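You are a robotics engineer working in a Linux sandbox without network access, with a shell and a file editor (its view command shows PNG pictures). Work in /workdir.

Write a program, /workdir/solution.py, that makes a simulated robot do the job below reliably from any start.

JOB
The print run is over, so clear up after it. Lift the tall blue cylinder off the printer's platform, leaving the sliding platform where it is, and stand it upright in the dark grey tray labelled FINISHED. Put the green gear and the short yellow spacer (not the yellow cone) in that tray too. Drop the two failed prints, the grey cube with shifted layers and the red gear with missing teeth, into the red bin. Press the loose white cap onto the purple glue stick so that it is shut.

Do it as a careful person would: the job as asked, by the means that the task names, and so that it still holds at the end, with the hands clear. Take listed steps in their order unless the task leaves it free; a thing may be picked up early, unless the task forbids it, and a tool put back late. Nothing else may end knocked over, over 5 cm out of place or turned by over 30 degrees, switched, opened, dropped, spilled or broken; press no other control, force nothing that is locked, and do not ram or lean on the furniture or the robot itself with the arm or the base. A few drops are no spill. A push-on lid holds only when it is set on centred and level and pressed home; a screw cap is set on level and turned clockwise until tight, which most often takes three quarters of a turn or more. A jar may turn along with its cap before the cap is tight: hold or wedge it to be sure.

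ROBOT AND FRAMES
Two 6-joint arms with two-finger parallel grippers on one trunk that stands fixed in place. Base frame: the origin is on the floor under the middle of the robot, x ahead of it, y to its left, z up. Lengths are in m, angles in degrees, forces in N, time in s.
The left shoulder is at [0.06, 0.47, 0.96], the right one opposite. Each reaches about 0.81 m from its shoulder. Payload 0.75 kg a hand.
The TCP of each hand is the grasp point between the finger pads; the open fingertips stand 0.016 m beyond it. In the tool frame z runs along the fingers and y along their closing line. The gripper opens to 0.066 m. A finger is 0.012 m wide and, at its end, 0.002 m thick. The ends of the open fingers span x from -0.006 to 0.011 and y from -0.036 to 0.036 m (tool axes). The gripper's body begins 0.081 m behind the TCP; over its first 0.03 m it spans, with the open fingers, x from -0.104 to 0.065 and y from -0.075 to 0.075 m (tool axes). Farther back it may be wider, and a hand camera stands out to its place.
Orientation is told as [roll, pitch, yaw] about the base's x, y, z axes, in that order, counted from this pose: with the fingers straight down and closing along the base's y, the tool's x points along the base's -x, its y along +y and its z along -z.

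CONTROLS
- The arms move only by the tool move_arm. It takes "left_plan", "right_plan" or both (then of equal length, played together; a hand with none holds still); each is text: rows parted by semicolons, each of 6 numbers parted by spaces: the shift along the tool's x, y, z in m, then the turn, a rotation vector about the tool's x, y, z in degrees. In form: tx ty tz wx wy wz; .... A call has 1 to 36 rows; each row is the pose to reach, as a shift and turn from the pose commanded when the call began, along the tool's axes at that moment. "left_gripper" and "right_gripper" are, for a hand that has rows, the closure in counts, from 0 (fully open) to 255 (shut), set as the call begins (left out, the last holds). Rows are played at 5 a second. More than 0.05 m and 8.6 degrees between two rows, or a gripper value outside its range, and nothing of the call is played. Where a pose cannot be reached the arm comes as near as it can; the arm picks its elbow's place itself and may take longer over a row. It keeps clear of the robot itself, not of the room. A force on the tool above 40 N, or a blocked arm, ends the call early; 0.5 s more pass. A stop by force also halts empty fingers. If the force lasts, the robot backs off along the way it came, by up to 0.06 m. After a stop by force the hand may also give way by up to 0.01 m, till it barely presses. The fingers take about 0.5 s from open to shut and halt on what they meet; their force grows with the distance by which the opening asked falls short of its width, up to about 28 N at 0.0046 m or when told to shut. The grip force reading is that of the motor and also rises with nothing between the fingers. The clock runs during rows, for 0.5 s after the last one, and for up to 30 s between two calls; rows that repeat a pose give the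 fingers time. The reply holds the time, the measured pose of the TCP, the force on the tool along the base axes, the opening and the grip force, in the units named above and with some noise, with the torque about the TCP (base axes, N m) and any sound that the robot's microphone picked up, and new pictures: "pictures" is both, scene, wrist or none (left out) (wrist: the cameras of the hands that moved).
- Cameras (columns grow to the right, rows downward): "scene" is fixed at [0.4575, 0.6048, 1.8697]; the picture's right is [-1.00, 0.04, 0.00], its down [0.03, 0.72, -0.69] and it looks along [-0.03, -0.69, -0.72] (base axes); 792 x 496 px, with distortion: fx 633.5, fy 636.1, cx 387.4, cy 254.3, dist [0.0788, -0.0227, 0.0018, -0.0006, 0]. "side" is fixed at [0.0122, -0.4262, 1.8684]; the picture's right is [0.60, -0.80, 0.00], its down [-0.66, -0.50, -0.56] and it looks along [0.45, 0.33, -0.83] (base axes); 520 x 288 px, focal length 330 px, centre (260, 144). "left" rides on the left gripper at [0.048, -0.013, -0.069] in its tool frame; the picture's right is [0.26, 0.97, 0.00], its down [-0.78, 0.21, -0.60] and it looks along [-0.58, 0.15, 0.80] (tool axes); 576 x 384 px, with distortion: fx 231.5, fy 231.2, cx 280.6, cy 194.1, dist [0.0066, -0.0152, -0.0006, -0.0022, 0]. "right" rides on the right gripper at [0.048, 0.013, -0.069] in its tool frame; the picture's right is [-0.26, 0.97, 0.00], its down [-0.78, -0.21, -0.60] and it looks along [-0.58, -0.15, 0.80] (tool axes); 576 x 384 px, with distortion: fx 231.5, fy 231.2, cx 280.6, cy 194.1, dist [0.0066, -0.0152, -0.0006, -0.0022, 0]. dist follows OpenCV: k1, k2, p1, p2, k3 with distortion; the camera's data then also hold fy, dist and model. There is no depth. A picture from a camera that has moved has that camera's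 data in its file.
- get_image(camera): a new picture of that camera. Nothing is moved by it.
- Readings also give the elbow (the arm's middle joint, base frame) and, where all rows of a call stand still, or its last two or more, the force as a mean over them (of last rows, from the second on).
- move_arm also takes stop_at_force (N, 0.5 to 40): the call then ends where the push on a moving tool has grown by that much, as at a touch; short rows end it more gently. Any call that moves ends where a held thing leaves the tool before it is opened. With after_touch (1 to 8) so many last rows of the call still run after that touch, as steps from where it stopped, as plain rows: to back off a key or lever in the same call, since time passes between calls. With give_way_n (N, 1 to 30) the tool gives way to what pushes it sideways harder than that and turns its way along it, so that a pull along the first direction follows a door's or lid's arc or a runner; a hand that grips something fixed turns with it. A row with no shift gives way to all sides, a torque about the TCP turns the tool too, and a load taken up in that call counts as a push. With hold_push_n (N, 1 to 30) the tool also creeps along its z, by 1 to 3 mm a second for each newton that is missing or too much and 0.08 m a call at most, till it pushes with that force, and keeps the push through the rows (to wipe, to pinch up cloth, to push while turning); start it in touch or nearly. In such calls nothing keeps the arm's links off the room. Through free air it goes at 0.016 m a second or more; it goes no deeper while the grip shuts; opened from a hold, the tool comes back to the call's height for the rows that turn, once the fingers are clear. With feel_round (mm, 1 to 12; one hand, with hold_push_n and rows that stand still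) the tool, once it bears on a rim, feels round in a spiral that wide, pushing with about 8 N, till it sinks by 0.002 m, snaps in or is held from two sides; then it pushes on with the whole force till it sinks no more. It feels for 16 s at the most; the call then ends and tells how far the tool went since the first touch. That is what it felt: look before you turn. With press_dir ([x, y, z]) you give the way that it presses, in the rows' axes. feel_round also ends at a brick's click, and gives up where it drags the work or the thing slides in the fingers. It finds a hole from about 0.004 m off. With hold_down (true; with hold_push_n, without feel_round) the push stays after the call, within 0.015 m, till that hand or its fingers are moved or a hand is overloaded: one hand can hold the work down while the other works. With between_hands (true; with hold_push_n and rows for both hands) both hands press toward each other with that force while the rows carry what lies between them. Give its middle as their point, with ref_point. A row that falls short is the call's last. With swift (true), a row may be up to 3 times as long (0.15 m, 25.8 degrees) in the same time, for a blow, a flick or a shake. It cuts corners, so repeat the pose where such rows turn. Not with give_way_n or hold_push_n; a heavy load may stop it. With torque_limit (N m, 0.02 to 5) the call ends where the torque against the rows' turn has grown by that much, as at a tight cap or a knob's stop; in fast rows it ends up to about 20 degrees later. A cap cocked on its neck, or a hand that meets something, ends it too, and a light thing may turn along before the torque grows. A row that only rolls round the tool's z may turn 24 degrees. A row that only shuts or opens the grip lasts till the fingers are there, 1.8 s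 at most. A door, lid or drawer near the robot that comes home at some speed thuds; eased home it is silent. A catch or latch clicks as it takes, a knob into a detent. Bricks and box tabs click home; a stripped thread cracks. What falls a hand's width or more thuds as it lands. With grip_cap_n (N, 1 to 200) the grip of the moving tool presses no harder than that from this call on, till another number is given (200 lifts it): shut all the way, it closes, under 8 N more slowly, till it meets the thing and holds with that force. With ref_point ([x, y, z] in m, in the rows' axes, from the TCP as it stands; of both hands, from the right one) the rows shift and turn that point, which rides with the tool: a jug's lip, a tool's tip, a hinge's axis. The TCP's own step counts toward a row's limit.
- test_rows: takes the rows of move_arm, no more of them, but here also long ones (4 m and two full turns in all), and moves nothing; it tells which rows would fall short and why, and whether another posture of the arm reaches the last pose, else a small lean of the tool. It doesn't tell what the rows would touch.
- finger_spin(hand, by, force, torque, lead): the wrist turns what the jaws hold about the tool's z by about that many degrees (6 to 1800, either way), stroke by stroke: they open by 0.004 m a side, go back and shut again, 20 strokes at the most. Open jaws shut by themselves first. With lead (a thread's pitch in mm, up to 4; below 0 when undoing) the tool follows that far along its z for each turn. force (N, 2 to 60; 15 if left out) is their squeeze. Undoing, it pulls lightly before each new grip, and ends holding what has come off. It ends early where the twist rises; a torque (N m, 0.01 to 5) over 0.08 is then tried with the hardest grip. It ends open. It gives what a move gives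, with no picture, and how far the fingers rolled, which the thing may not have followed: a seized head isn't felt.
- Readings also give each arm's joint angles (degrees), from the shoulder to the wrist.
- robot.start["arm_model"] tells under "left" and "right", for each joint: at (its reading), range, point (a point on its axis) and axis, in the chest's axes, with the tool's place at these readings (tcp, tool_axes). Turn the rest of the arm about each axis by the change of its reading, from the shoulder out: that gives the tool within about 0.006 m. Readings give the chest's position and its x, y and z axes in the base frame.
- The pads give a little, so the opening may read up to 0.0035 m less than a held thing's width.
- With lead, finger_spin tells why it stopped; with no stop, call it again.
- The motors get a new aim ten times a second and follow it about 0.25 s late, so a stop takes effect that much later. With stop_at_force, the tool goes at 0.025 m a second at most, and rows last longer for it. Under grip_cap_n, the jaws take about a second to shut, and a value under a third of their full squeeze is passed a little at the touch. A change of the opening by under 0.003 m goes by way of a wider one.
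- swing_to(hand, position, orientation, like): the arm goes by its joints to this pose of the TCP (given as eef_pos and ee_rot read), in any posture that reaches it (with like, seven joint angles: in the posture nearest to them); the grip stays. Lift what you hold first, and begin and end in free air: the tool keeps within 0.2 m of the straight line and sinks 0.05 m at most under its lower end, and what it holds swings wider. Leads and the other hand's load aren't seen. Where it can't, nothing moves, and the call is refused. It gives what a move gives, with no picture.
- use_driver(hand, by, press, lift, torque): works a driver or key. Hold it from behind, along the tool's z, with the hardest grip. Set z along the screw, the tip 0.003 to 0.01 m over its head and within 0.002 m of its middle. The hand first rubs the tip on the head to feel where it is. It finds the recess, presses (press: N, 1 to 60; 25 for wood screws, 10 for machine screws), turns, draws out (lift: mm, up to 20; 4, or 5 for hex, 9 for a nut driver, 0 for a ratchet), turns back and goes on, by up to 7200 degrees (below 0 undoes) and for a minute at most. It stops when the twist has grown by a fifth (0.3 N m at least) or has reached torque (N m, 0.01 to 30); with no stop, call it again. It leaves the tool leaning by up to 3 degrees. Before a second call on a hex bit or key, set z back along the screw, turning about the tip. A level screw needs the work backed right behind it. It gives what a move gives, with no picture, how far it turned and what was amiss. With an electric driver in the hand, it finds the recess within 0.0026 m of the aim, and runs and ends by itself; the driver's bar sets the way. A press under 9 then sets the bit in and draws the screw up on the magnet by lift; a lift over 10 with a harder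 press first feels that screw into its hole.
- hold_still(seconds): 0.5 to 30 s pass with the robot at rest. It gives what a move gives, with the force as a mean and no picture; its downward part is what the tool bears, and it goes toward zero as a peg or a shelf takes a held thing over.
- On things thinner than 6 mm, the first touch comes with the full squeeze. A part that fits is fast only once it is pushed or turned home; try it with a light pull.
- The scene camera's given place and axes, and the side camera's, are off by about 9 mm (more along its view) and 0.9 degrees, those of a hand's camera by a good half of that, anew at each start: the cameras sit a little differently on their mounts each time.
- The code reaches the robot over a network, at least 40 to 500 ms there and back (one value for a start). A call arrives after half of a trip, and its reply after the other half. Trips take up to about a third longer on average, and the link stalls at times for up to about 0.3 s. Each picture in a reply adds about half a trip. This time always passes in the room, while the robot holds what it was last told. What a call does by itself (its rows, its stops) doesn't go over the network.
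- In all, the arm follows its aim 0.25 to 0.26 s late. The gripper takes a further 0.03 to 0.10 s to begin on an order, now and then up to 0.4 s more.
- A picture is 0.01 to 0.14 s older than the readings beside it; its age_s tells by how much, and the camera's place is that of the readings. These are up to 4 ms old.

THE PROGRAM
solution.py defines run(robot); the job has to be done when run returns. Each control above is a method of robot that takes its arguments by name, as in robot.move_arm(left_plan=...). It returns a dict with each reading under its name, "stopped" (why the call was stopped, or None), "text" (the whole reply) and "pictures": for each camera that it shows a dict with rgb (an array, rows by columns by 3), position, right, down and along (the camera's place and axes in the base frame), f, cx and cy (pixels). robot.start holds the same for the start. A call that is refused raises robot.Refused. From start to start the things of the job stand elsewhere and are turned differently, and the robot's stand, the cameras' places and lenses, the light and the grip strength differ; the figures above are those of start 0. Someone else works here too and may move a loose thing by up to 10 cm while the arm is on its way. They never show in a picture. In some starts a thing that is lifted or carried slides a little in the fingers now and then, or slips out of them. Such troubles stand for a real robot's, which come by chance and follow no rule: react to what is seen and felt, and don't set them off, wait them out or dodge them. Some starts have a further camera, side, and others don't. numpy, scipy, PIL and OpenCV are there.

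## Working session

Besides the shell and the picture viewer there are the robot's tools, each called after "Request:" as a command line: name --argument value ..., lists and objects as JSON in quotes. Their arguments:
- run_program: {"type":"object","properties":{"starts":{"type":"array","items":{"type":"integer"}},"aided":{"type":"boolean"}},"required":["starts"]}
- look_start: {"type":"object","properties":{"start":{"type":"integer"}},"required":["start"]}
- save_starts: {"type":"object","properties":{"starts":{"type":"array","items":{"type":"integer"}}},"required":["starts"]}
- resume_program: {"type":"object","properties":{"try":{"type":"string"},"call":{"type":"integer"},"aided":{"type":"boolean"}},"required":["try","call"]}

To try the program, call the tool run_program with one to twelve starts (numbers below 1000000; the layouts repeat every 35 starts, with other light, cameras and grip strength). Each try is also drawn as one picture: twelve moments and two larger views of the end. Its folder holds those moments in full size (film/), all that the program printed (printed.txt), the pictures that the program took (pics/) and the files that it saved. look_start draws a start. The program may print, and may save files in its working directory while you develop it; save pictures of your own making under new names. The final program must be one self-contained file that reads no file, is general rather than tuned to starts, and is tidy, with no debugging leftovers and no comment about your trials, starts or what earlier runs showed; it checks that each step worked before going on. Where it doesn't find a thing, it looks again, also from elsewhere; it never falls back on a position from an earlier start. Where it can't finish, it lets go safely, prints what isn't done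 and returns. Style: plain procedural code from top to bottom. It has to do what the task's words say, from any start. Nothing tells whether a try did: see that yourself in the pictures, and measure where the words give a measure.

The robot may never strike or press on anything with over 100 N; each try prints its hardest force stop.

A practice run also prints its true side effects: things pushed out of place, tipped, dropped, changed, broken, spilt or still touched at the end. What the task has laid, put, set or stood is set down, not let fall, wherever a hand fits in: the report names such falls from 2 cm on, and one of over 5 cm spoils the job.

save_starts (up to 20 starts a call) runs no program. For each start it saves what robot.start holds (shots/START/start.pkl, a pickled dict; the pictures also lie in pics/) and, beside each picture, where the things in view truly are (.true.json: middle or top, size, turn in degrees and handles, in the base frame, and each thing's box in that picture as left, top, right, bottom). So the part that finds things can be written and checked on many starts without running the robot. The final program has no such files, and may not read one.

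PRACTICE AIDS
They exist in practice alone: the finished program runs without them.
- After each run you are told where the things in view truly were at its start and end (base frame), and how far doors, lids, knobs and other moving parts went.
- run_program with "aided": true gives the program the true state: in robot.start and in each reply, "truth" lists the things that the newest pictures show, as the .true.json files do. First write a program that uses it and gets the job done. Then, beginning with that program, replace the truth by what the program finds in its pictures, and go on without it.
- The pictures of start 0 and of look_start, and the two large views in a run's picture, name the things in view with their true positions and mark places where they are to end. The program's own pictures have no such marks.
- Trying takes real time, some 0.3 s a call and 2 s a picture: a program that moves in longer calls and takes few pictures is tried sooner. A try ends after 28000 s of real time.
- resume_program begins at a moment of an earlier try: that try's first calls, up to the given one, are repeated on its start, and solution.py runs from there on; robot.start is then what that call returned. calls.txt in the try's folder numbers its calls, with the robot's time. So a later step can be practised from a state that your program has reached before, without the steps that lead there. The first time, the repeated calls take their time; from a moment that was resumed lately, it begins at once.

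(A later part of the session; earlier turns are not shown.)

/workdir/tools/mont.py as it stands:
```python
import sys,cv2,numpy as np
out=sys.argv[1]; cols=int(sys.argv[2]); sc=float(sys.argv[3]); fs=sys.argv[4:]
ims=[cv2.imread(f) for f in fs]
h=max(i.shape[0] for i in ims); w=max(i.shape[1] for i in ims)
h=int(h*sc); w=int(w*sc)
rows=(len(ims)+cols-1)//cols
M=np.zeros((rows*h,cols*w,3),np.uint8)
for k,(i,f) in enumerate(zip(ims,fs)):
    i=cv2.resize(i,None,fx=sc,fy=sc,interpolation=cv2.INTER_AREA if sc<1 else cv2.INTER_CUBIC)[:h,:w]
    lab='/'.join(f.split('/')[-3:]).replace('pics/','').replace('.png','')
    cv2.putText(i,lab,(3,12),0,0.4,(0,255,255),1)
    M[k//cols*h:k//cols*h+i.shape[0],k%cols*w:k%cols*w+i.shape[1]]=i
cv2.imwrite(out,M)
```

View /workdir/view/a.png

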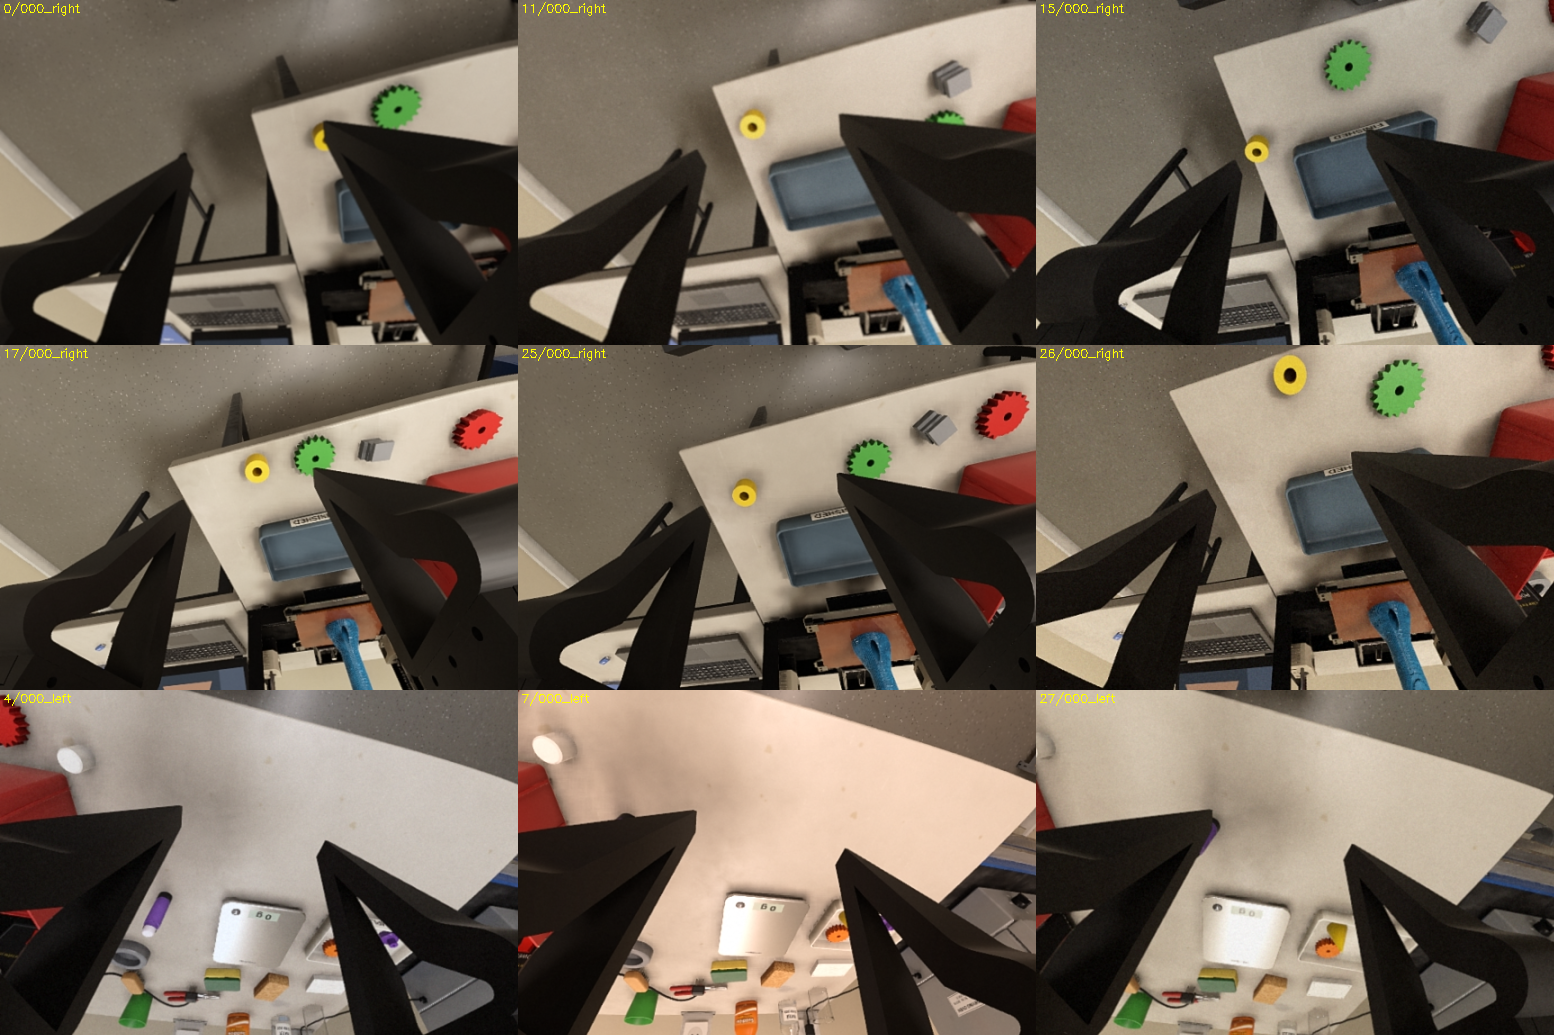

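View /workdir/view/b.png

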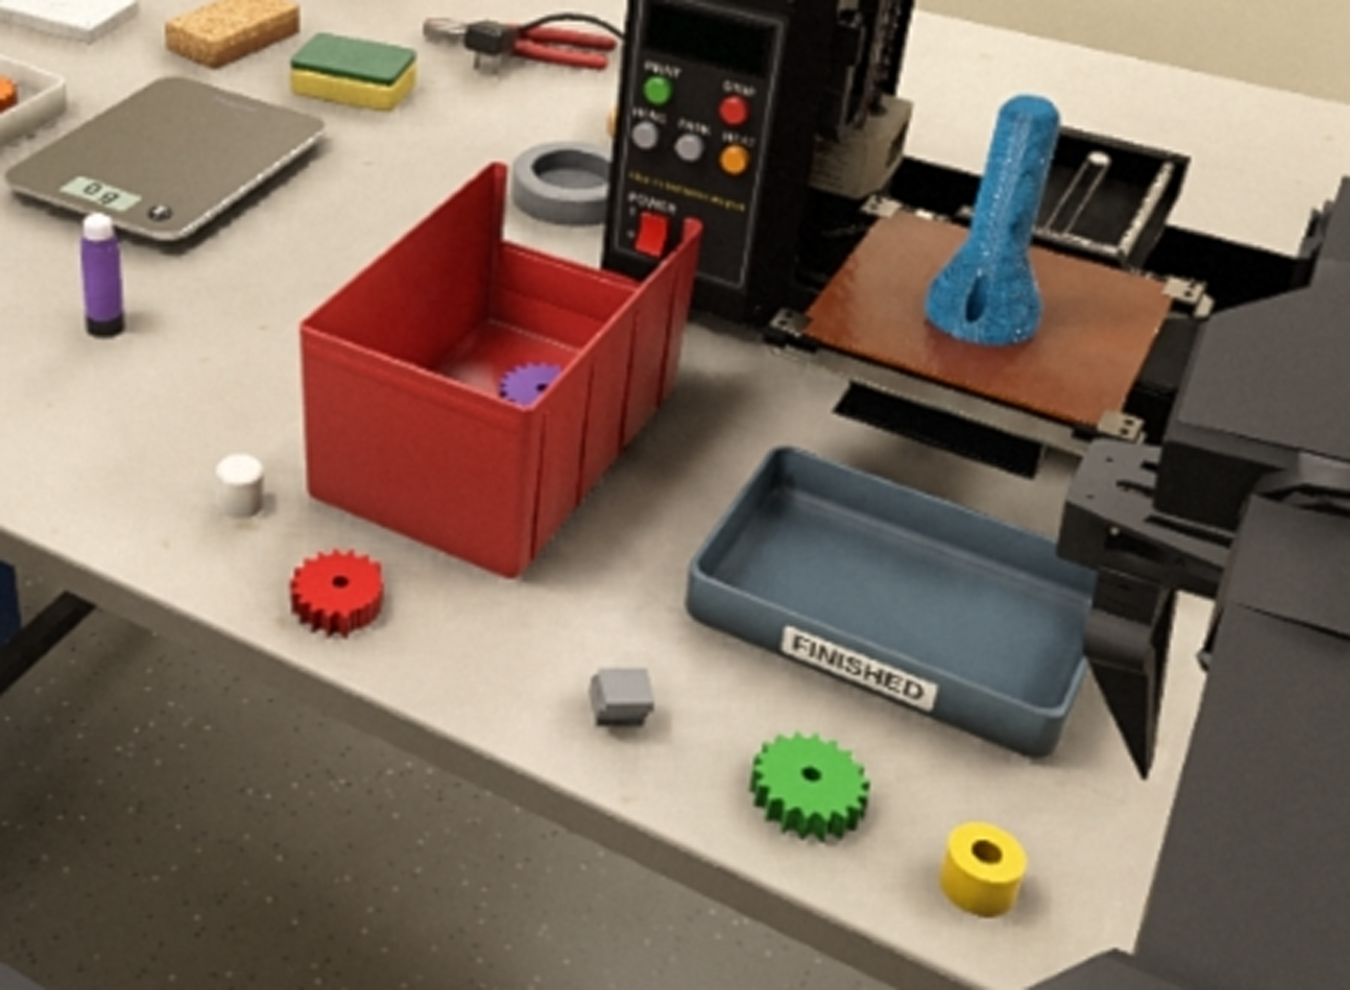

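```bash
cd /workdir; mkdir -p exp; cat > exp/base.py <<'E'
import numpy as np, pickle, time
from scipy.spatial.transform import Rotation as Rot
SIGN={'left':1,'right':-1}
R0=np.diag([-1.,1,-1])
def rz(a):
    a=np.radians(a);c,s=np.cos(a),np.sin(a);return np.array([[c,-s,0],[s,c,0],[0,0,1.]])
def ry(a):
    a=np.radians(a);c,s=np.cos(a),np.sin(a);return np.array([[c,0,s],[0,1.,0],[-s,0,c]])
def rpy2R(e): return Rot.from_euler('xyz',e,degrees=True).as_matrix()@R0
def R2rpy(R): return Rot.from_matrix(R@R0).as_euler('xyz',degrees=True)
def hand(yaw,tilt,spin=0): return rz(yaw)@ry(-tilt)@R0@rz(-spin)
def shoulder(h): return np.array([0.06,0.47*SIGN[h],0.96])
def q_read(r,h):
    q=np.array(r[h+'_joint angles'])[[0,1,3,4,5,6]]
    if h=='left': q=q*[-1,1,1,-1,1,-1]
    return q
def fk(h,q):
    A=rz(q[0]);B=A@ry(q[1]);C=B@ry(q[2]);R=C@rz(q[3])@ry(q[4])@rz(q[5])
    E=shoulder(h)+B@[0.0596,0,0.3];W=E+C@[0,0,0.3]
    return W+0.2*R[:,2],R
def ik(h,p,R):
    W=p-0.2*R[:,2]-shoulder(h)
    a1=np.degrees(np.arctan2(W[1],W[0]));r=np.hypot(W[0],W[1]);d=np.hypot(r,W[2]);L=np.hypot(.0596,.3)
    if d>L+.3: return None
    off=np.degrees(np.arctan2(.0596,.3))
    a2=np.degrees(np.arctan2(r,W[2])-np.arccos((L*L+d*d-.09)/(2*L*d)))-off
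    a4=np.degrees(np.arccos((d*d-L*L-.09)/(2*L*.3)))+off
    M=(rz(a1)@ry(a2+a4)).T@R
    a6=np.degrees(np.arccos(np.clip(M[2,2],-1,1)));a5=np.degrees(np.arctan2(M[1,2],M[0,2]));a7=np.degrees(np.arctan2(M[2,1],-M[2,0]))
    return np.array([a1,a2,a4,a5,a6,a7])
def pose(r,h): return np.array(r[h+'_eef_pos']),rpy2R(r[h+'_ee_rot'])
class Rec:
    def __init__(s,robot):
        s.robot=robot;s.log=[('start',{},robot.start)];s.last=robot.start;s.cmd={}
    def call(s,name,**k):
        r=getattr(s.robot,name)(**k);s.log.append((name,k,r))
        if 'left_eef_pos' in r: s.last=r
        return r
    def save(s): pickle.dump(s.log,open('log.pkl','wb'))
    def swing(s,h,p,R):
        r=s.call('swing_to',hand=h,position=[float(x) for x in p],orientation=[float(x) for x in R2rpy(R)])
        s.cmd[h]=(np.array(p,float),R);return r
    def move(s,h,p,R=None,step=0.03,astep=6,hold=1,grip=None,**k):
        p0,Ra=s.cmd[h]
        if R is None: R=Ra
        d=Ra.T@(np.array(p)-p0);w=Rot.from_matrix(Ra.T@R).as_rotvec(degrees=True)
        n=int(max(1,np.ceil(np.linalg.norm(d)/step),np.ceil(np.linalg.norm(w)/astep)))
        rows=[np.r_[d,w]*t for t in list(np.arange(1,n+1)/n)+[1]*hold]
        k[h+'_plan']='; '.join(' '.join('%.5f'%v for v in x) for x in rows)
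        if grip is not None: k[h+'_gripper']=grip
        r=s.call('move_arm',**k);s.cmd[h]=(np.array(p,float),R);return r
    def show(s,h,tag=''):
        r=s.last;p,R=pose(r,h);pc,Rc=s.cmd[h]
        print(tag,'t',r['clock'],'err mm',np.round((p-pc)*1000,1),'deg',np.round(Rot.from_matrix(R@Rc.T).as_rotvec(degrees=True),1),'F',r[h+'_wrist_force'],'gap',r[h+'_finger_gap'],r[h+'_grasp_force'],r['stopped'])
def things(r): return {t['name']:t for t in reversed(r['truth']['things'] if isinstance(r['truth'],dict) else r['truth']) if 'centre' in t}
E
cat > exp/e1.py <<'E'
def run(robot):
    b=Rec(robot)
    print(type(robot.start['truth']))
    T=things(robot.start)
    try:
        h='right'
        r=b.swing(h,[0.3,-0.45,1.17],hand(0,10));print(r['text']);b.show(h)
        for name,tilt in (('spacer',0),('gear',20),('cube with shifted layers',30),('gear with missing teeth',35)):
            c=np.array(T[name]['centre']);yaw=np.degrees(np.arctan2(c[1]+.47,c[0]-.06))
            R=hand(yaw,tilt)
            b.move(h,c-0.16*R[:,2],R,pictures='wrist');b.show(h,name)
            b.move(h,c-0.10*R[:,2],R,pictures='wrist');b.show(h)
            r=b.move(h,c-0.06*R[:,2],R,pictures='both');b.show(h)
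            b.move(h,c-0.16*R[:,2],R);b.show(h)
        print(r['text'])
        c=np.array(T['cylinder']['centre']);yaw=np.degrees(np.arctan2(c[1]+.47,c[0]-.06));c[2]=1.16
        R=hand(yaw,70)
        b.move(h,c-0.25*R[:,2],R,pictures='both');b.show(h,'cyl')
        b.move(h,c-0.15*R[:,2],R,pictures='wrist');b.show(h,'cyl')
        b.move(h,c-0.07*R[:,2],R,pictures='both');b.show(h,'cyl')
        for g in (60,120,180,255,0):
            b.move(h,c-0.07*R[:,2],R,grip=g,hold=3,pictures='wrist');b.show(h,'grip%d'%g)
        b.move(h,[0.3,-0.47,1.16],hand(0,0));b.show(h)
        h='left'
        b.swing(h,[0.3,0.45,1.17],hand(0,10));b.show(h)
        for name,tilt in (('glue stick',30),('glue stick',60),('glue stick cap',30),('glue stick cap',55)):
            c=np.array(T[name]['centre']);c[2]=T[name]['foot_top_z'][1];yaw=np.degrees(np.arctan2(c[1]-.47,c[0]-.06))
            R=hand(yaw,tilt)
            b.move(h,c-0.16*R[:,2]+[0,0,0.03],R,pictures='wrist');b.show(h,name)
            b.move(h,c-0.10*R[:,2]+[0,0,0.02],R,pictures='wrist');b.show(h)
            b.move(h,c-0.05*R[:,2]+[0,0,0.02],R,pictures='both');b.show(h)
            b.move(h,c-0.16*R[:,2]+[0,0,0.05],R);b.show(h)
        r=b.call('get_image',camera='side');print(r.keys(),r['text'])
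        r=b.call('test_rows',left_plan='0 0 0.5 0 0 0');print(r.keys(),r['text'])
    finally:
        b.save()
E
cat exp/base.py exp/e1.py > solution.py; python3 - <<'E'
import sys;sys.path.insert(0,'exp')
from base import *
s=pickle.load(open('shots/0/start.pkl','rb'))
for h in SIGN:
    q=q_read(s,h);print(q,fk(h,q),pose(s,h),ik(h,*pose(s,h)))
E
```

```text
[ 1.000e-01 -1.930e+01  9.090e+01 -0.000e+00  1.088e+02  2.000e-01] (array([0.3003624 , 0.47041951, 1.15753853]), array([[-9.99974108e-01,  1.74524330e-03, -6.98124966e-03],
       [ 1.74537090e-03,  9.99998477e-01, -1.21845916e-05],
       [ 6.98121777e-03, -2.43691461e-05, -9.99975631e-01]])) (array([0.3006, 0.4705, 1.1579]), array([[-9.99974108e-01,  1.74532837e-03, -6.98124966e-03],
       [ 1.74528583e-03,  9.99998477e-01,  1.21845916e-05],
       [ 6.98126030e-03,  0.00000000e+00, -9.99975631e-01]])) [ 1.17804406e-01 -1.92352779e+01  9.07722267e+01  1.60684257e-03
  1.08863048e+02  2.18318602e-01]
[ 0.000e+00 -1.920e+01  9.070e+01  1.000e-01  1.089e+02  0.000e+00] (array([ 0.30072559, -0.46966975,  1.15810991]), array([[-9.99975474e-01, -5.53800817e-04, -6.98171752e-03],
       [-5.65342258e-04,  9.99998477e-01,  1.65122961e-03],
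       [ 6.98079244e-03,  1.65513618e-03, -9.99974264e-01]])) (array([ 0.3008, -0.4697,  1.1586]), array([[-9.99986292e-01,  9.13847620e-06, -5.23595586e-03],
       [-8.47032947e-22,  9.99998477e-01,  1.74532837e-03],
       [ 5.23596383e-03,  1.74530444e-03, -9.99984769e-01]])) [-1.16241001e-02 -1.92197941e+01  9.06176872e+01  1.05635704e-01
  1.08902097e+02  2.25969792e-02]
```

Request:
run_program --starts '[1]' --aided true

```text
start 1: the program ran to its end; ended at 70 s after 45 calls; force stops 0; side effects: none; picture: runs/003_start1/film.png
truly, at the start (base frame, m): cylinder middle [0.619, -0.182, 1.113], turned 90.0 degrees; finished tray top [0.46, -0.2, 0.944], turned 90.0 degrees; cube with shifted layers middle [0.271, -0.093, 0.952], turned -144.0 degrees; reject bin middle [0.48, 0.06, 1.002], turned 90.0 degrees; gear with missing teeth middle [0.281, 0.094, 0.948], turned -134.0 degrees; gear middle [0.342, -0.143, 0.948], turned -11.0 degrees; spacer middle [0.278, -0.287, 0.952], turned -51.0 degrees; glue stick middle [0.515, 0.289, 0.982], turned -106.0 degrees; bench scale tare button middle [0.564, 0.39, 0.959], slid to -0.0 (shut 0.0, open 0.002); glue stick cap middle [0.34, 0.16, 0.954], turned 90.0 degrees; finished tray middle [0.46, -0.2, 0.957], turned 90.0 degrees; cone middle [0.583, 0.635, 0.971], turned 136.0 degrees; bench scale middle [0.65, 0.445, 0.949], turned -90.0 degrees; gear middle [0.645, 0.635, 0.952], turned 162.0 degrees; sample tray middle [0.615, 0.685, 0.955], turned 87.0 degrees; star knob middle [0.583, 0.735, 0.958], turned 116.0 degrees
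truly, at the end (base frame, m): cylinder middle [0.619, -0.182, 1.113], turned 90.0 degrees; finished tray top [0.46, -0.2, 0.944], turned 90.0 degrees; cube with shifted layers middle [0.271, -0.093, 0.952], turned -144.0 degrees; reject bin middle [0.48, 0.06, 1.002], turned 90.0 degrees; gear with missing teeth middle [0.281, 0.094, 0.948], turned -134.0 degrees; gear middle [0.342, -0.143, 0.948], turned -11.0 degrees; spacer middle [0.278, -0.287, 0.952], turned -51.0 degrees; glue stick middle [0.515, 0.289, 0.982], turned -106.0 degrees; glue stick cap middle [0.34, 0.16, 0.954], turned 90.0 degrees; cube with shifted layers middle [0.446, 0.084, 0.956], turned -179.0 degrees; gear with missing teeth middle [0.52, 0.051, 0.952], turned -96.0 degrees; bench scale tare button middle [0.564, 0.39, 0.959], slid to -0.0 (shut 0.0, open 0.002); finished tray middle [0.46, -0.2, 0.957], turned 90.0 degrees
truly, parts that move: bench scale tare button slides from 0 (shut) to 2 (open) mm: -0 at the start, -0 to -0 on the way, -0 at the end; print platform slides from 0 (shut) to 160 (open) mm: 0 at the start, 0 to 0 on the way, 0 at the end; printer heat key slides from 0 (shut) to 3 (open) mm: -0 at the start, -0 to -0 on the way, -0 at the end; printer power switch turns from -12 (shut) to 12 (open) degrees: 12 at the start, 12 to 12 on the way, 12 at the end; printer park key slides from 0 (shut) to 3 (open) mm: -0 at the start, -0 to -0 on the way, -0 at the end; printer home key slides from 0 (shut) to 3 (open) mm: -0 at the start, -0 to -0 on the way, -0 at the end; filament feed lever turns from 0 (shut) to 60 (open) degrees: -0 at the start, -0 to -0 on the way, -0 at the end; print head slides from -5 (shut) to 125 (open) mm: -0 at the start, -0 to -0 on the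 way, -0 at the end
0. ] F [-12.5, -6.3, -8.1] gap 0.066 0.0 None
cyl t 31.4 err mm [ -0.9  -0.2 -10.3] deg [-0.6  1.3  0. ] F [-14.2, -7.4, -6.7] gap 0.066 0.0 None
grip60 t 33.1 err mm [-0.2  0.1 -9.3] deg [-0.5  1.1  0. ] F [-9.2, -5.2, -3.0] gap 0.0502 0.1 None
grip120 t 34.6 err mm [ 0.1  0.3 -8.8] deg [-0.4  1.   0. ] F [-14.3, -6.2, -8.0] gap 0.035 0.0 None
grip180 t 36.7 err mm [ 0.2  0.6 -8.5] deg [-0.4  1.   0. ] F [-7.5, -2.9, -1.8] gap 0.0191 0.2 None
grip255 t 38.3 err mm [ 0.4  0.6 -8.4] deg [-0.4  0.9  0. ] F [-7.2, -3.9, -2.6] gap 0.0 25.6 None
grip0 t 40.6 err mm [-0.   0.6 -9. ] deg [-0.5  1.2  0. ] F [-3.4, -2.4, -2.3] gap 0.066 0.1 None
 t 44.0 err mm [ 4.5  1.1 -4.2] deg [-0.   0.9  0.1] F [10.9, 1.3, 9.4] gap 0.066 0.1 None
 t 44.8 err mm [ 3.6  0.3 -4.2] deg [ 0.   1.4 -0.3] F [9.3, -0.2, 10.8] gap 0.066 0.0 None
glue stick t 47.0 err mm [-1.2  1.8 -7.9] deg [0.6 1.2 0.1] F [-12.0, 4.9, -11.3] gap 0.066 0.0 None
 t 48.4 err mm [ 0.2  0.4 -0.7] deg [ 0.3  0.4 -0. ] F [1.9, -0.2, 7.4] gap 0.066 0.1 None
 t 49.6 err mm [ 0.3 -0.6 -2.3] deg [ 0.3  0.4 -0.1] F [2.2, -1.2, 7.1] gap 0.066 0.1 None
 t 51.4 err mm [  5.6  -2.8 -17.3] deg [ 1.   2.2 -0.1] F [-1.1, 1.3, -11.4] gap 0.066 0.0 None
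glue stick t 53.2 err mm [ 2.   0.5 -8.7] deg [ 0.6  1.2 -0. ] F [10.0, -4.3, 7.2] gap 0.066 0.0 None
 t 54.5 err mm [-2.4  3.1 -7. ] deg [0.3 0.7 0.2] F [-6.1, 4.6, 0.0] gap 0.066 0.1 None
 t 55.7 err mm [-3.3  2.2 -9.1] deg [0.5 1.1 0.3] F [-10.5, 6.3, -2.7] gap 0.066 0.1 None
 t 57.6 err mm [  1.9  -0.9 -15.1] deg [ 0.7  1.8 -0.1] F [2.9, -1.0, -8.5] gap 0.066 0.1 None
glue stick cap t 59.7 err mm [-0.6  3.6 -7.2] deg [0.6 0.4 0.3] F [-6.2, 6.8, -10.3] gap 0.066 0.1 None
 t 61.1 err mm [-0.3  1.6  0.5] deg [0.1 0.  0.1] F [0.4, -0.3, 7.1] gap 0.066 0.0 None
 t 62.3 err mm [-0.6  1.2 -0.4] deg [ 0.3  0.1 -0.1] F [1.1, -0.8, 7.7] gap 0.066 0.1 None
 t 64.1 err mm [  1.3  -2.8 -13.4] deg [ 1.6  1.3 -0.1] F [1.1, -0.1, -9.4] gap 0.066 0.0 None
glue stick cap t 65.9 err mm [ 0.6  0.  -4.7] deg [0.8 0.7 0.1] F [7.7, -5.8, 6.8] gap 0.066 0.0 None
 t 67.3 err mm [-0.9  0.8  0.3] deg [0.1 0.  0.1] F [0.9, 0.9, 8.2] gap 0.066 0.0 None
 t 68.5 err mm [-4.1  3.2 -7.9] deg [ 0.9  0.8 -0.1] F [-7.2, 8.7, -1.8] gap 0.066 0.1 None
 t 70.3 err mm [  0.9  -1.2 -11.3] deg [1.1 1.1 0. ] F [-0.3, -3.2, -8.9] gap 0.066 0.0 None
dict_keys(['stopped', 'text', 'taken', 'truth', 'pictures']) taken
dict_keys(['stopped', 'text', 'every row is in reach', 'truth', 'pictures']) every row is in reach
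```

```bash
cd /workdir/runs/003_start1; ls . pics | head -80 | tr '\n' ' '; head -c 5000 printed.txt; head -5 calls.txt
```

```text
.: calls.txt film film.png log.pkl pics printed.txt solution.py  pics: 000_left.json 000_left.png 000_right.json 000_right.png 000_scene.json 000_scene.png 000_side.json 000_side.png 002_right.json 002_right.png 003_right.json 003_right.png 004_right.json 004_right.png 004_scene.json 004_scene.png 006_right.json 006_right.png 007_right.json 007_right.png 008_right.json 008_right.png 008_scene.json 008_scene.png 010_right.json 010_right.png 011_right.json 011_right.png 012_right.json 012_right.png 012_scene.json 012_scene.png 014_right.json 014_right.png 015_right.json 015_right.png 016_right.json 016_right.png 016_scene.json 016_scene.png 018_right.json 018_right.png 018_scene.json 018_scene.png 019_right.json 019_right.png 020_right.json 020_right.png 020_scene.json 020_scene.png 021_right.json 021_right.png 022_right.json 022_right.png 023_right.json 023_right.png 025_right.json 025_right.png 026_right.json 026_right.png 030_left.json 030_left.png 031_left.json 031_left.png 032_left.json 032_left.png 032_scene.json 032_scene.png 034_left.json 034_left.png <class 'list'>
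clock: 1.4
left_eef_pos: [0.3006, 0.4699, 1.1577]
left_ee_rot: [0.1, 0.5, 0.1]
left_wrist_force: [-0.4, 0.8, -0.7]
left_wrist_torque: [-0.02, -0.28, -0.02]
left_finger_gap: 0.066
left_grasp_force: 0.0
left_joint angles: [0.1, -19.2, 0.0, 90.8, -0.1, 108.9, 0.1]
left_elbow: [0.0169, 0.4699, 1.263]
right_eef_pos: [0.3038, -0.4499, 1.1651]
right_ee_rot: [-0.2, -8.5, 0.2]
right_wrist_force: [10.9, -0.8, 11.4]
right_wrist_torque: [-0.02, 0.34, 0.05]
right_finger_gap: 0.066
right_grasp_force: 0.1
right_joint angles: [5.5, -23.7, 0.0, 93.4, -1.0, 101.9, 5.0]
right_elbow: [-0.0059, -0.476, 1.259]
chest position: [0.0, -0.0, 0.9599]
chest axes: [[1.0, 0.0, 0.0], [0.0, 1.0, 0.0], [0.0, 0.0, 1.0]]
 t 1.4 err mm [ 3.8  0.1 -4.9] deg [-0.2  1.5  0.2] F [10.9, -0.8, 11.4] gap 0.066 0.1 None
spacer t 3.6 err mm [-2.3 -3.8 -5.5] deg [-0.8  0.6 -0.5] F [-8.9, -8.7, -9.7] gap 0.066 0.0 None
 t 4.8 err mm [ 0.7 -1.1 -1.6] deg [-0.5  0.3 -0.3] F [5.7, 3.1, 7.2] gap 0.066 0.0 None
 t 6.0 err mm [ 0.2 -1.1  1.4] deg [-0.2 -0.1 -0.1] F [1.4, -0.3, 7.6] gap 0.066 0.0 None
 t 7.6 err mm [-0.9 -1.9 -6.5] deg [-0.8  0.6 -0.1] F [-7.2, -5.4, -10.6] gap 0.066 0.0 None
gear t 9.1 err mm [-0.7 -2.2 -0.1] deg [-0.3  0.3 -0.3] F [1.2, 0.2, 6.5] gap 0.066 0.0 None
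 t 10.5 err mm [-1.7 -2.4  0.3] deg [-0.2  0.2 -0.2] F [1.3, 2.4, 7.6] gap 0.066 0.1 None
 t 11.7 err mm [-0.8 -1.8 -0.5] deg [-0.4  0.2 -0.2] F [1.0, 1.6, 7.1] gap 0.066 0.0 None
 t 13.3 err mm [  0.3   1.5 -16.1] deg [-2.   1.6 -0.2] F [0.9, -0.7, -9.4] gap 0.066 0.0 None
cube with shifted layers t 14.7 err mm [ 1.6  1.3 -8. ] deg [-1.7  1.1  0. ] F [7.4, 11.9, 7.1] gap 0.066 0.0 None
 t 16.1 err mm [-0.4 -0.9 -1.1] deg [-0.3  0.3 -0.1] F [1.6, 0.1, 6.7] gap 0.066 0.0 None
 t 17.3 err mm [-1.1 -1.4 -1. ] deg [-0.3  0.3 -0.1] F [2.7, 1.1, 7.5] gap 0.066 0.1 None
 t 18.9 err mm [  0.3  -0.1 -16.7] deg [-2.1  1.2 -0.1] F [0.7, 1.2, -9.0] gap 0.066 0.0 None
gear with missing teeth t 20.9 err mm [-0.1 -4.  -9.6] deg [-1.2  0.4 -0.5] F [-5.2, -15.9, -5.5] gap 0.066 0.1 None
 t 22.1 err mm [ -0.5  -3.1 -10.5] deg [-1.2  0.4 -0.4] F [-5.8, -16.7, -3.8] gap 0.066 0.1 None
 t 23.2 err mm [ -1.2  -4.2 -10.1] deg [-1.3  0.4 -0.3] F [-7.2, -17.6, -2.0] gap 0.066 0.0 None
 t 24.9 err mm [  3.3   5.2 -20.4] deg [-1.9  0.7 -0.3] F [7.2, 18.9, 3.4] gap 0.066 0.0 None
clock: 23.2
left_eef_pos: [0.3004, 0.4699, 1.1578]
left_ee_rot: [0.1, 0.6, 0.1]
left_wrist_force: [-0.6, 0.2, -0.4]
left_wrist_torque: [-0.01, -0.05, -0.03]
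left_finger_gap: 0.066
left_grasp_force: 0.1
left_joint angles: [0.1, -19.2, 0.0, 90.8, -0.1, 109.0, 0.1]
left_elbow: [0.0179, 0.47, 1.2628]
right_eef_pos: [0.2672, 0.0578, 0.987]
right_ee_rot: [-0.1, -33.6, 68.4]
right_wrist_force: [-7.2, -17.6, -2.0]
right_wrist_torque: [-0.37, 0.1, -0.02]
right_finger_gap: 0.066
right_grasp_force: 0.0
right_joint angles: [68.6, 21.1, 0.0, 81.5, -0.3, 43.9, 0.4]
right_elbow: [0.1201, -0.3179, 1.2191]
right joints allow a turn about the tool's z of: [170.0, -170.0]
chest position: [0.0, -0.0, 0.9599]
chest axes: [[1.0, 0.0, 0.0], [0.0, 1.0, 0.0], [0.0, 0.0, 1.0]]
cyl t 28.2 err mm [  2.4   4.6 -16.8] deg [-1.2  2.3  0. ] F [0.0, 2.9, -6.7] gap 0.066 0.1 None
cyl t 30.1 err mm [-2.1 -0.1 -9.5] deg [-0.6  1.2  0. ] F [-12.5, -6.3, -8.1] gap 0.066 0.0 None
cyl t 31.4 err mm [ -0.9  -0.2 -10.3] deg [-0.6  1.3  0. ] F [-14.2, -7.4, -6.7] gap 0.066 0.0 None
grip60 t 33.1 err mm [-0.2  0.1 -9.3] deg [-0.5  1.1  0. ] F [-9.2, -5.2, -3.0] gap 0.0502 0.1 None
grip120 t 34.6 err mm [ 0.1  0.3 -8.8] deg [-0.4  1.   0. ] F [-14.3, -6.2, -8.0] gap 0.035 0.0 None
grip180 t 36.7 err mm [ 0.2  0.6 -8.5] deg [-0.4  1.   0. ] F [-7.5, -2.9, -1.8] gap 0.0191 0.2 None
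grip255 t 38.3 err mm [ 0.4  0.6 -8.4] deg [-0.4  0.9  0. ] F [-7.2, -3.9, -2.6] gap 0.0 25.6 None
grip0 t 40.6 err mm [-0.   0.6 -9. ] deg [-0.5  1.2  0. ] F [-3.4, -2.4, -2.3] gap 0.066 0.1 None
 t 44.0 err mm [ 4.5  1.1 -4.2] deg [-0.   0.9  0.1] F [10.9, 1.3, 9.4] gap 0.066 0.1 None
 t 44.8 err mm [ 3.6  0.3 -4.2] deg [ 0.   1.4 -0.3] F [9.3, -0.2, 10.8] gap 0.066 0.0 None
glue stick t 47.0 err mm [-1.2  1.8 -7.9] deg [0.6 1.2 0.1] F [-12.0, 4.9, -11.3] gap 0.066 0.0 None
 t 48.4 err mm [ 0.2  0.4 -0.7] deg [ 0.3  0.4 -0. ] F [1.9, -0.2, 7.4] gap 0.066 0.1 None
 t 49.6 err mm [ 0.3 -0.6 -2.3] deg [ 0.3  0.4 -0.1] F [2.2, -1.2, 7.1] gap 0.066 0.1 None
 t 51.4 err mm [  5.6  -2.8 -17.3] deg [ 1.   2.2 -0.1] F [-1.1, 1.3, -11.4] gap 0.066 0.0 None
glue stick t 53.2 err mm [ 2.   0.5 -8.7] deg [ 0.6  1.2 -0. ] F [10.0, -4.3, 7.2] gap 0.066 0.0 None
 t 54.5 err mm [-2.4  3.1 -7. ] deg [0.3 0.7 0.2] F [-6.1, 4.6, 0.0] gap 0.066 0.1 None
 t 55.7 err mm [-3.3  2.2 -9.1] deg [0.5 1.1 0.3] F [-10.5, 6.3, -2.7] gap 0.066 0.1 None
 t 57.6 err mm [  1.9  -0.9 -15.1] deg [ 0.7  1.8 -0.1] F [2.9, -1.0, -8.5] gap 0.066 0.1 None
glue stick cap t 59.7 err mm [-0.6  3.6 -7.2] deg [0.6 0.4 0.3] F [-6.2, 6.8, -10.3] gap 0.066 0.1 None
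 t 61.1 err mm [-0.3  1.6  0.5] deg [0.1 0.  0.1] F [0.4, -0.3, 7.1] 1 1.4 s swing_to
2 3.6 s move_arm
3 4.8 s move_arm
4 6.0 s move_arm
5 7.6 s move_arm
```

```bash
cd /workdir; python3 tools/mont.py view/a.png 3 0.9 runs/003_start1/pics/{002,004,006,008,010,012,018,019,020}_right.png; ls runs/003_start1/pics/*left.png;  python3 tools/mont.py view/b.png 3 0.9 runs/003_start1/pics/{030,032,036,038,040,044}_left.png
```

```text
runs/003_start1/pics/000_left.png
runs/003_start1/pics/030_left.png
runs/003_start1/pics/031_left.png
runs/003_start1/pics/032_left.png
runs/003_start1/pics/034_left.png
runs/003_start1/pics/035_left.png
runs/003_start1/pics/036_left.png
runs/003_start1/pics/038_left.png
runs/003_start1/pics/039_left.png
runs/003_start1/pics/041_left.png
runs/003_start1/pics/043_left.png
runs/003_start1/pics/044_left.png
runs/003_start1/pics/045_left.png[ WARN:0@0.032] global loadsave.cpp:275 findDecoder imread_('runs/003_start1/pics/040_left.png'): can't open/read file: check file path/integrity
Traceback (most recent call last):
  File "/workdir/tools/mont.py", line 4, in <module>
    h=max(i.shape[0] for i in ims); w=max(i.shape[1] for i in ims)
  File "/workdir/tools/mont.py", line 4, in <genexpr>
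    h=max(i.shape[0] for i in ims); w=max(i.shape[1] for i in ims)
          ^^^^^^^
AttributeError: 'NoneType' object has no attribute 'shape'
```

View /workdir/view/a.png

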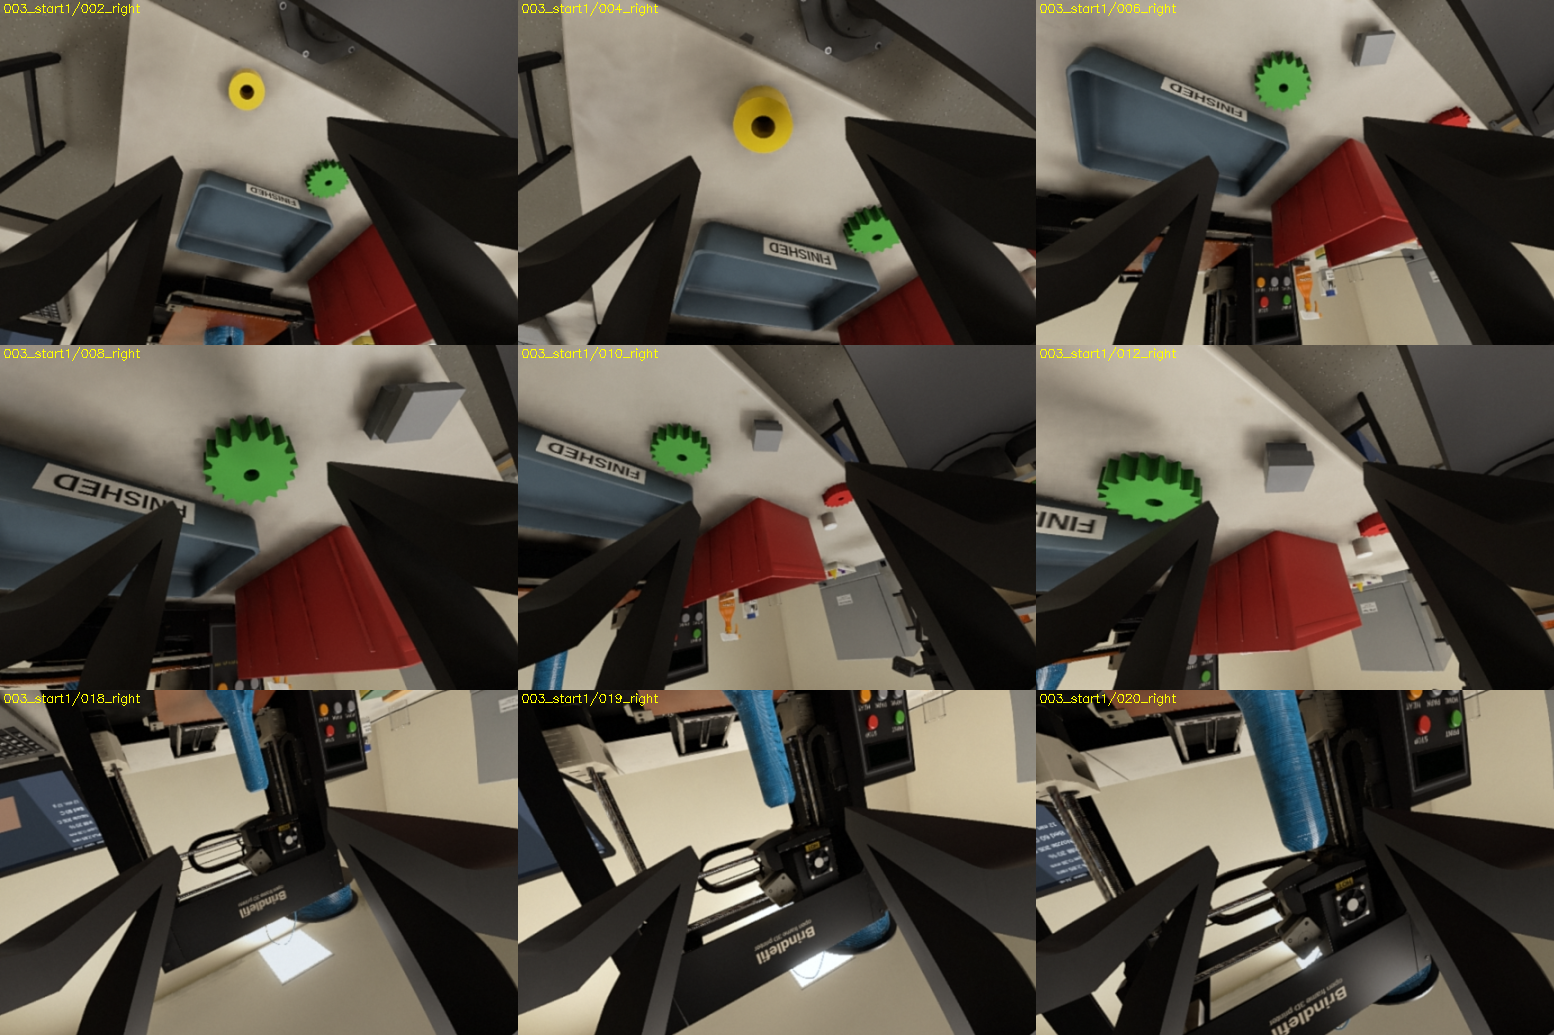

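View /workdir/view/b.png

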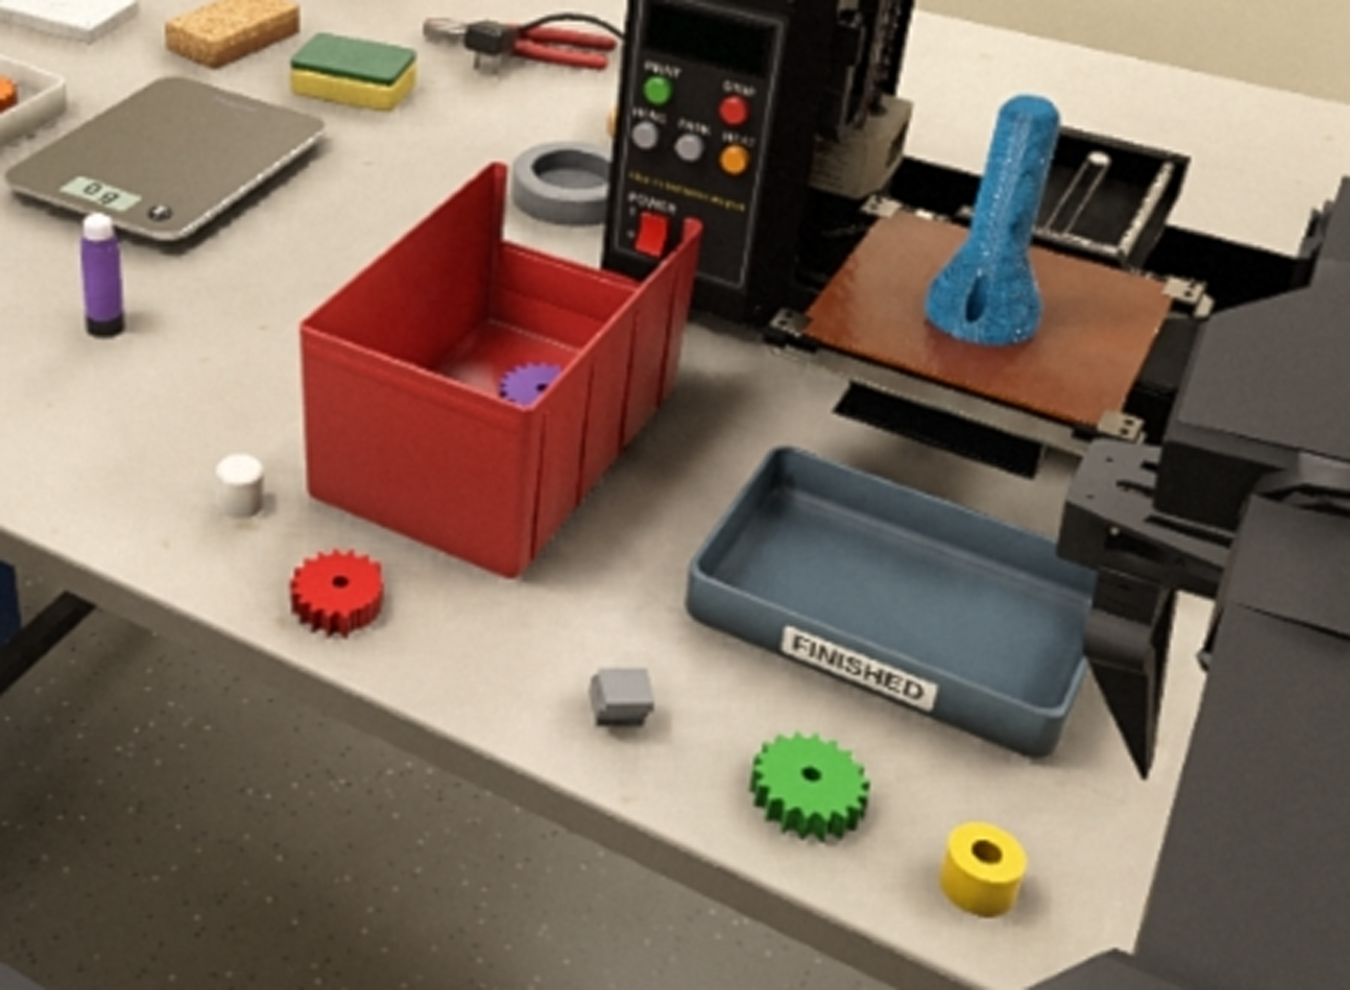

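```bash
cd /workdir; python3 - <<'E'
import pickle
L=pickle.load(open('runs/003_start1/log.pkl','rb'))
for i,(n,k,r) in enumerate(L):
    print(i,n,k.get('pictures'),{c:p['age_s'] for c,p in r['pictures'].items()},len(r.get('truth',[])),end=' ; ')
print()
print([t for t in L[8][2]['truth']])
E
sed -n 20,46p runs/003_start1/calls.txt | tr '\n' ';'; python3 tools/mont.py view/b.png 3 0.9 runs/003_start1/pics/{030,032,036,038,041,045}_left.png
```

```text
0 start None {'scene': 0.027, 'right': 0.036, 'left': 0.032, 'side': 0.031} 16 ; 1 swing_to None {} 16 ; 2 move_arm wrist {'right': 0.038} 16 ; 3 move_arm wrist {'right': 0.024} 16 ; 4 move_arm both {'scene': 0.025, 'right': 0.034} 16 ; 5 move_arm None {} 16 ; 6 move_arm wrist {'right': 0.047} 16 ; 7 move_arm wrist {'right': 0.033} 16 ; 8 move_arm both {'scene': 0.02, 'right': 0.029} 16 ; 9 move_arm None {} 16 ; 10 move_arm wrist {'right': 0.033} 16 ; 11 move_arm wrist {'right': 0.019} 16 ; 12 move_arm both {'scene': 0.029, 'right': 0.039} 16 ; 13 move_arm None {} 16 ; 14 move_arm wrist {'right': 0.041} 16 ; 15 move_arm wrist {'right': 0.027} 16 ; 16 move_arm both {'scene': 0.038, 'right': 0.047} 16 ; 17 move_arm None {} 16 ; 18 move_arm both {'scene': 0.035, 'right': 0.045} 16 ; 19 move_arm wrist {'right': 0.036} 16 ; 20 move_arm both {'scene': 0.045, 'right': 0.021} 16 ; 21 move_arm wrist {'right': 0.036} 16 ; 22 move_arm wrist {'right': 0.045} 16 ; 23 move_arm wrist {'right': 0.045} 16 ; 24 move_arm wrist {'right': 0.04} 16 ; 25 move_arm wrist {'right': 0.036} 16 ; 26 move_arm None {} 16 ; 27 swing_to None {} 16 ; 28 move_arm wrist {'left': 0.019} 16 ; 29 move_arm wrist {'left': 0.038} 16 ; 30 move_arm both {'scene': 0.042, 'left': 0.048} 16 ; 31 move_arm None {} 16 ; 32 move_arm wrist {'left': 0.026} 16 ; 33 move_arm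 wrist {'left': 0.045} 16 ; 34 move_arm both {'scene': 0.026, 'left': 0.032} 16 ; 35 move_arm None {} 16 ; 36 move_arm wrist {'left': 0.023} 16 ; 37 move_arm wrist {'left': 0.042} 16 ; 38 move_arm both {'scene': 0.033, 'left': 0.038} 16 ; 39 move_arm None {} 16 ; 40 move_arm wrist {'left': 0.03} 13 ; 41 move_arm wrist {'left': 0.049} 16 ; 42 move_arm both {'scene': 0.03, 'left': 0.035} 16 ; 43 move_arm None {} 13 ; 44 get_image None {'side': 0.032} 13 ; 45 test_rows None {} 13 ; 
[{'name': 'cylinder', 'centre': [0.619, -0.182, 1.113], 'size': [0.063, 0.063, 0.138], 'yaw': 90.0, 'tilt': 0, 'foot_top_z': [1.044, 1.182]}, {'name': 'finished tray', 'top': [0.46, -0.2, 0.944], 'size': [0.184, 0.124], 'yaw': 90.0}, {'name': 'cube with shifted layers', 'centre': [0.271, -0.093, 0.952], 'size': [0.033, 0.027, 0.025], 'yaw': -144.0, 'tilt': 0, 'foot_top_z': [0.94, 0.965]}, {'name': 'reject bin', 'centre': [0.48, 0.06, 1.002], 'size': [0.15, 0.235, 0.125], 'yaw': 90.0, 'tilt': 0, 'foot_top_z': [0.94, 1.065], 'handles': [[0.594, 0.06, 1.005]]}, {'name': 'gear with missing teeth', 'centre': [0.281, 0.094, 0.948], 'size': [0.055, 0.055, 0.016], 'yaw': -134.0, 'tilt': 0, 'foot_top_z': [0.94, 0.956]}, {'name': 'gear', 'centre': [0.342, -0.143, 0.948], 'size': [0.054, 0.053, 0.016], 'yaw': -11.0, 'tilt': 0, 'foot_top_z': [0.94, 0.956]}, {'name': 'spacer', 'centre': [0.278, -0.287, 0.952], 'size': [0.034, 0.032, 0.024], 'yaw': -51.0, 'tilt': 0, 'foot_top_z': [0.94, 0.964]}, {'name': 'glue stick', 'centre': [0.515, 0.289, 0.982], 'size': [0.027, 0.027, 0.085], 'yaw': -106.0, 'tilt': 0, 'foot_top_z': [0.94, 1.025]}, {'name': 'finished tray', 'centre': [0.46, -0.2, 0.957], 'size': [0.2, 0.14, 0.035], 'yaw': 90.0, 'tilt': 0, 'foot_top_z': [0.94, 0.975]}, {'name': 'cube with shifted layers',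 'centre': [0.446, 0.084, 0.956], 'size': [0.033, 0.027, 0.025], 'yaw': -179.0, 'tilt': 0, 'foot_top_z': [0.944, 0.969]}, {'name': 'gear with missing teeth', 'centre': [0.52, 0.051, 0.952], 'size': [0.055, 0.055, 0.016], 'yaw': -96.0, 'tilt': 0, 'foot_top_z': [0.944, 0.96]}, {'name': 'print platform', 'centre': [0.639, -0.182, 1.036], 'handles': [[0.529, -0.182, 1.034]], 'moves': 'slides', 'axis': [1.0, 0.0, 0.0], 'now': 0.0, 'shut_open': [0.0, 0.16]}, {'name': 'glue stick cap', 'centre': [0.34, 0.16, 0.954], 'size': [0.028, 0.028, 0.028], 'yaw': 90.0, 'tilt': 0, 'foot_top_z': [0.94, 0.968]}, {'name': 'bench scale tare button', 'centre': [0.564, 0.39, 0.959], 'handles': [[0.564, 0.39, 0.961]], 'moves': 'slides', 'axis': [0.0, 0.0, -1.0], 'now': -0.0, 'shut_open': [0.0, 0.002]}, {'name': 'printer heat key', 'centre': [0.66, -0.007, 1.078], 'handles': [[0.656, -0.007, 1.078]], 'moves': 'slides', 'axis': [1.0, 0.0, 0.0], 'now': -0.0, 'shut_open': [0.0, 0.003]}, {'name': 'cone', 'centre': [0.583, 0.635, 0.971], 'size': [0.044, 0.044, 0.055], 'yaw': 136.0, 'tilt': 0, 'foot_top_z': [0.944, 0.999]}]
20 31.4 s move_arm;21 33.1 s move_arm;22 34.6 s move_arm;23 36.7 s move_arm;24 38.3 s move_arm;25 40.6 s move_arm;26 44.0 s move_arm;27 44.8 s swing_to;28 47.0 s move_arm;29 48.4 s move_arm;30 49.6 s move_arm;31 51.4 s move_arm;32 53.2 s move_arm;33 54.5 s move_arm;34 55.7 s move_arm;35 57.6 s move_arm;36 59.7 s move_arm;37 61.1 s move_arm;38 62.3 s move_arm;39 64.1 s move_arm;40 65.9 s move_arm;41 67.3 s move_arm;42 68.5 s move_arm;43 70.3 s move_arm;44 70.3 s get_image;45 70.5 s test_rows;
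```

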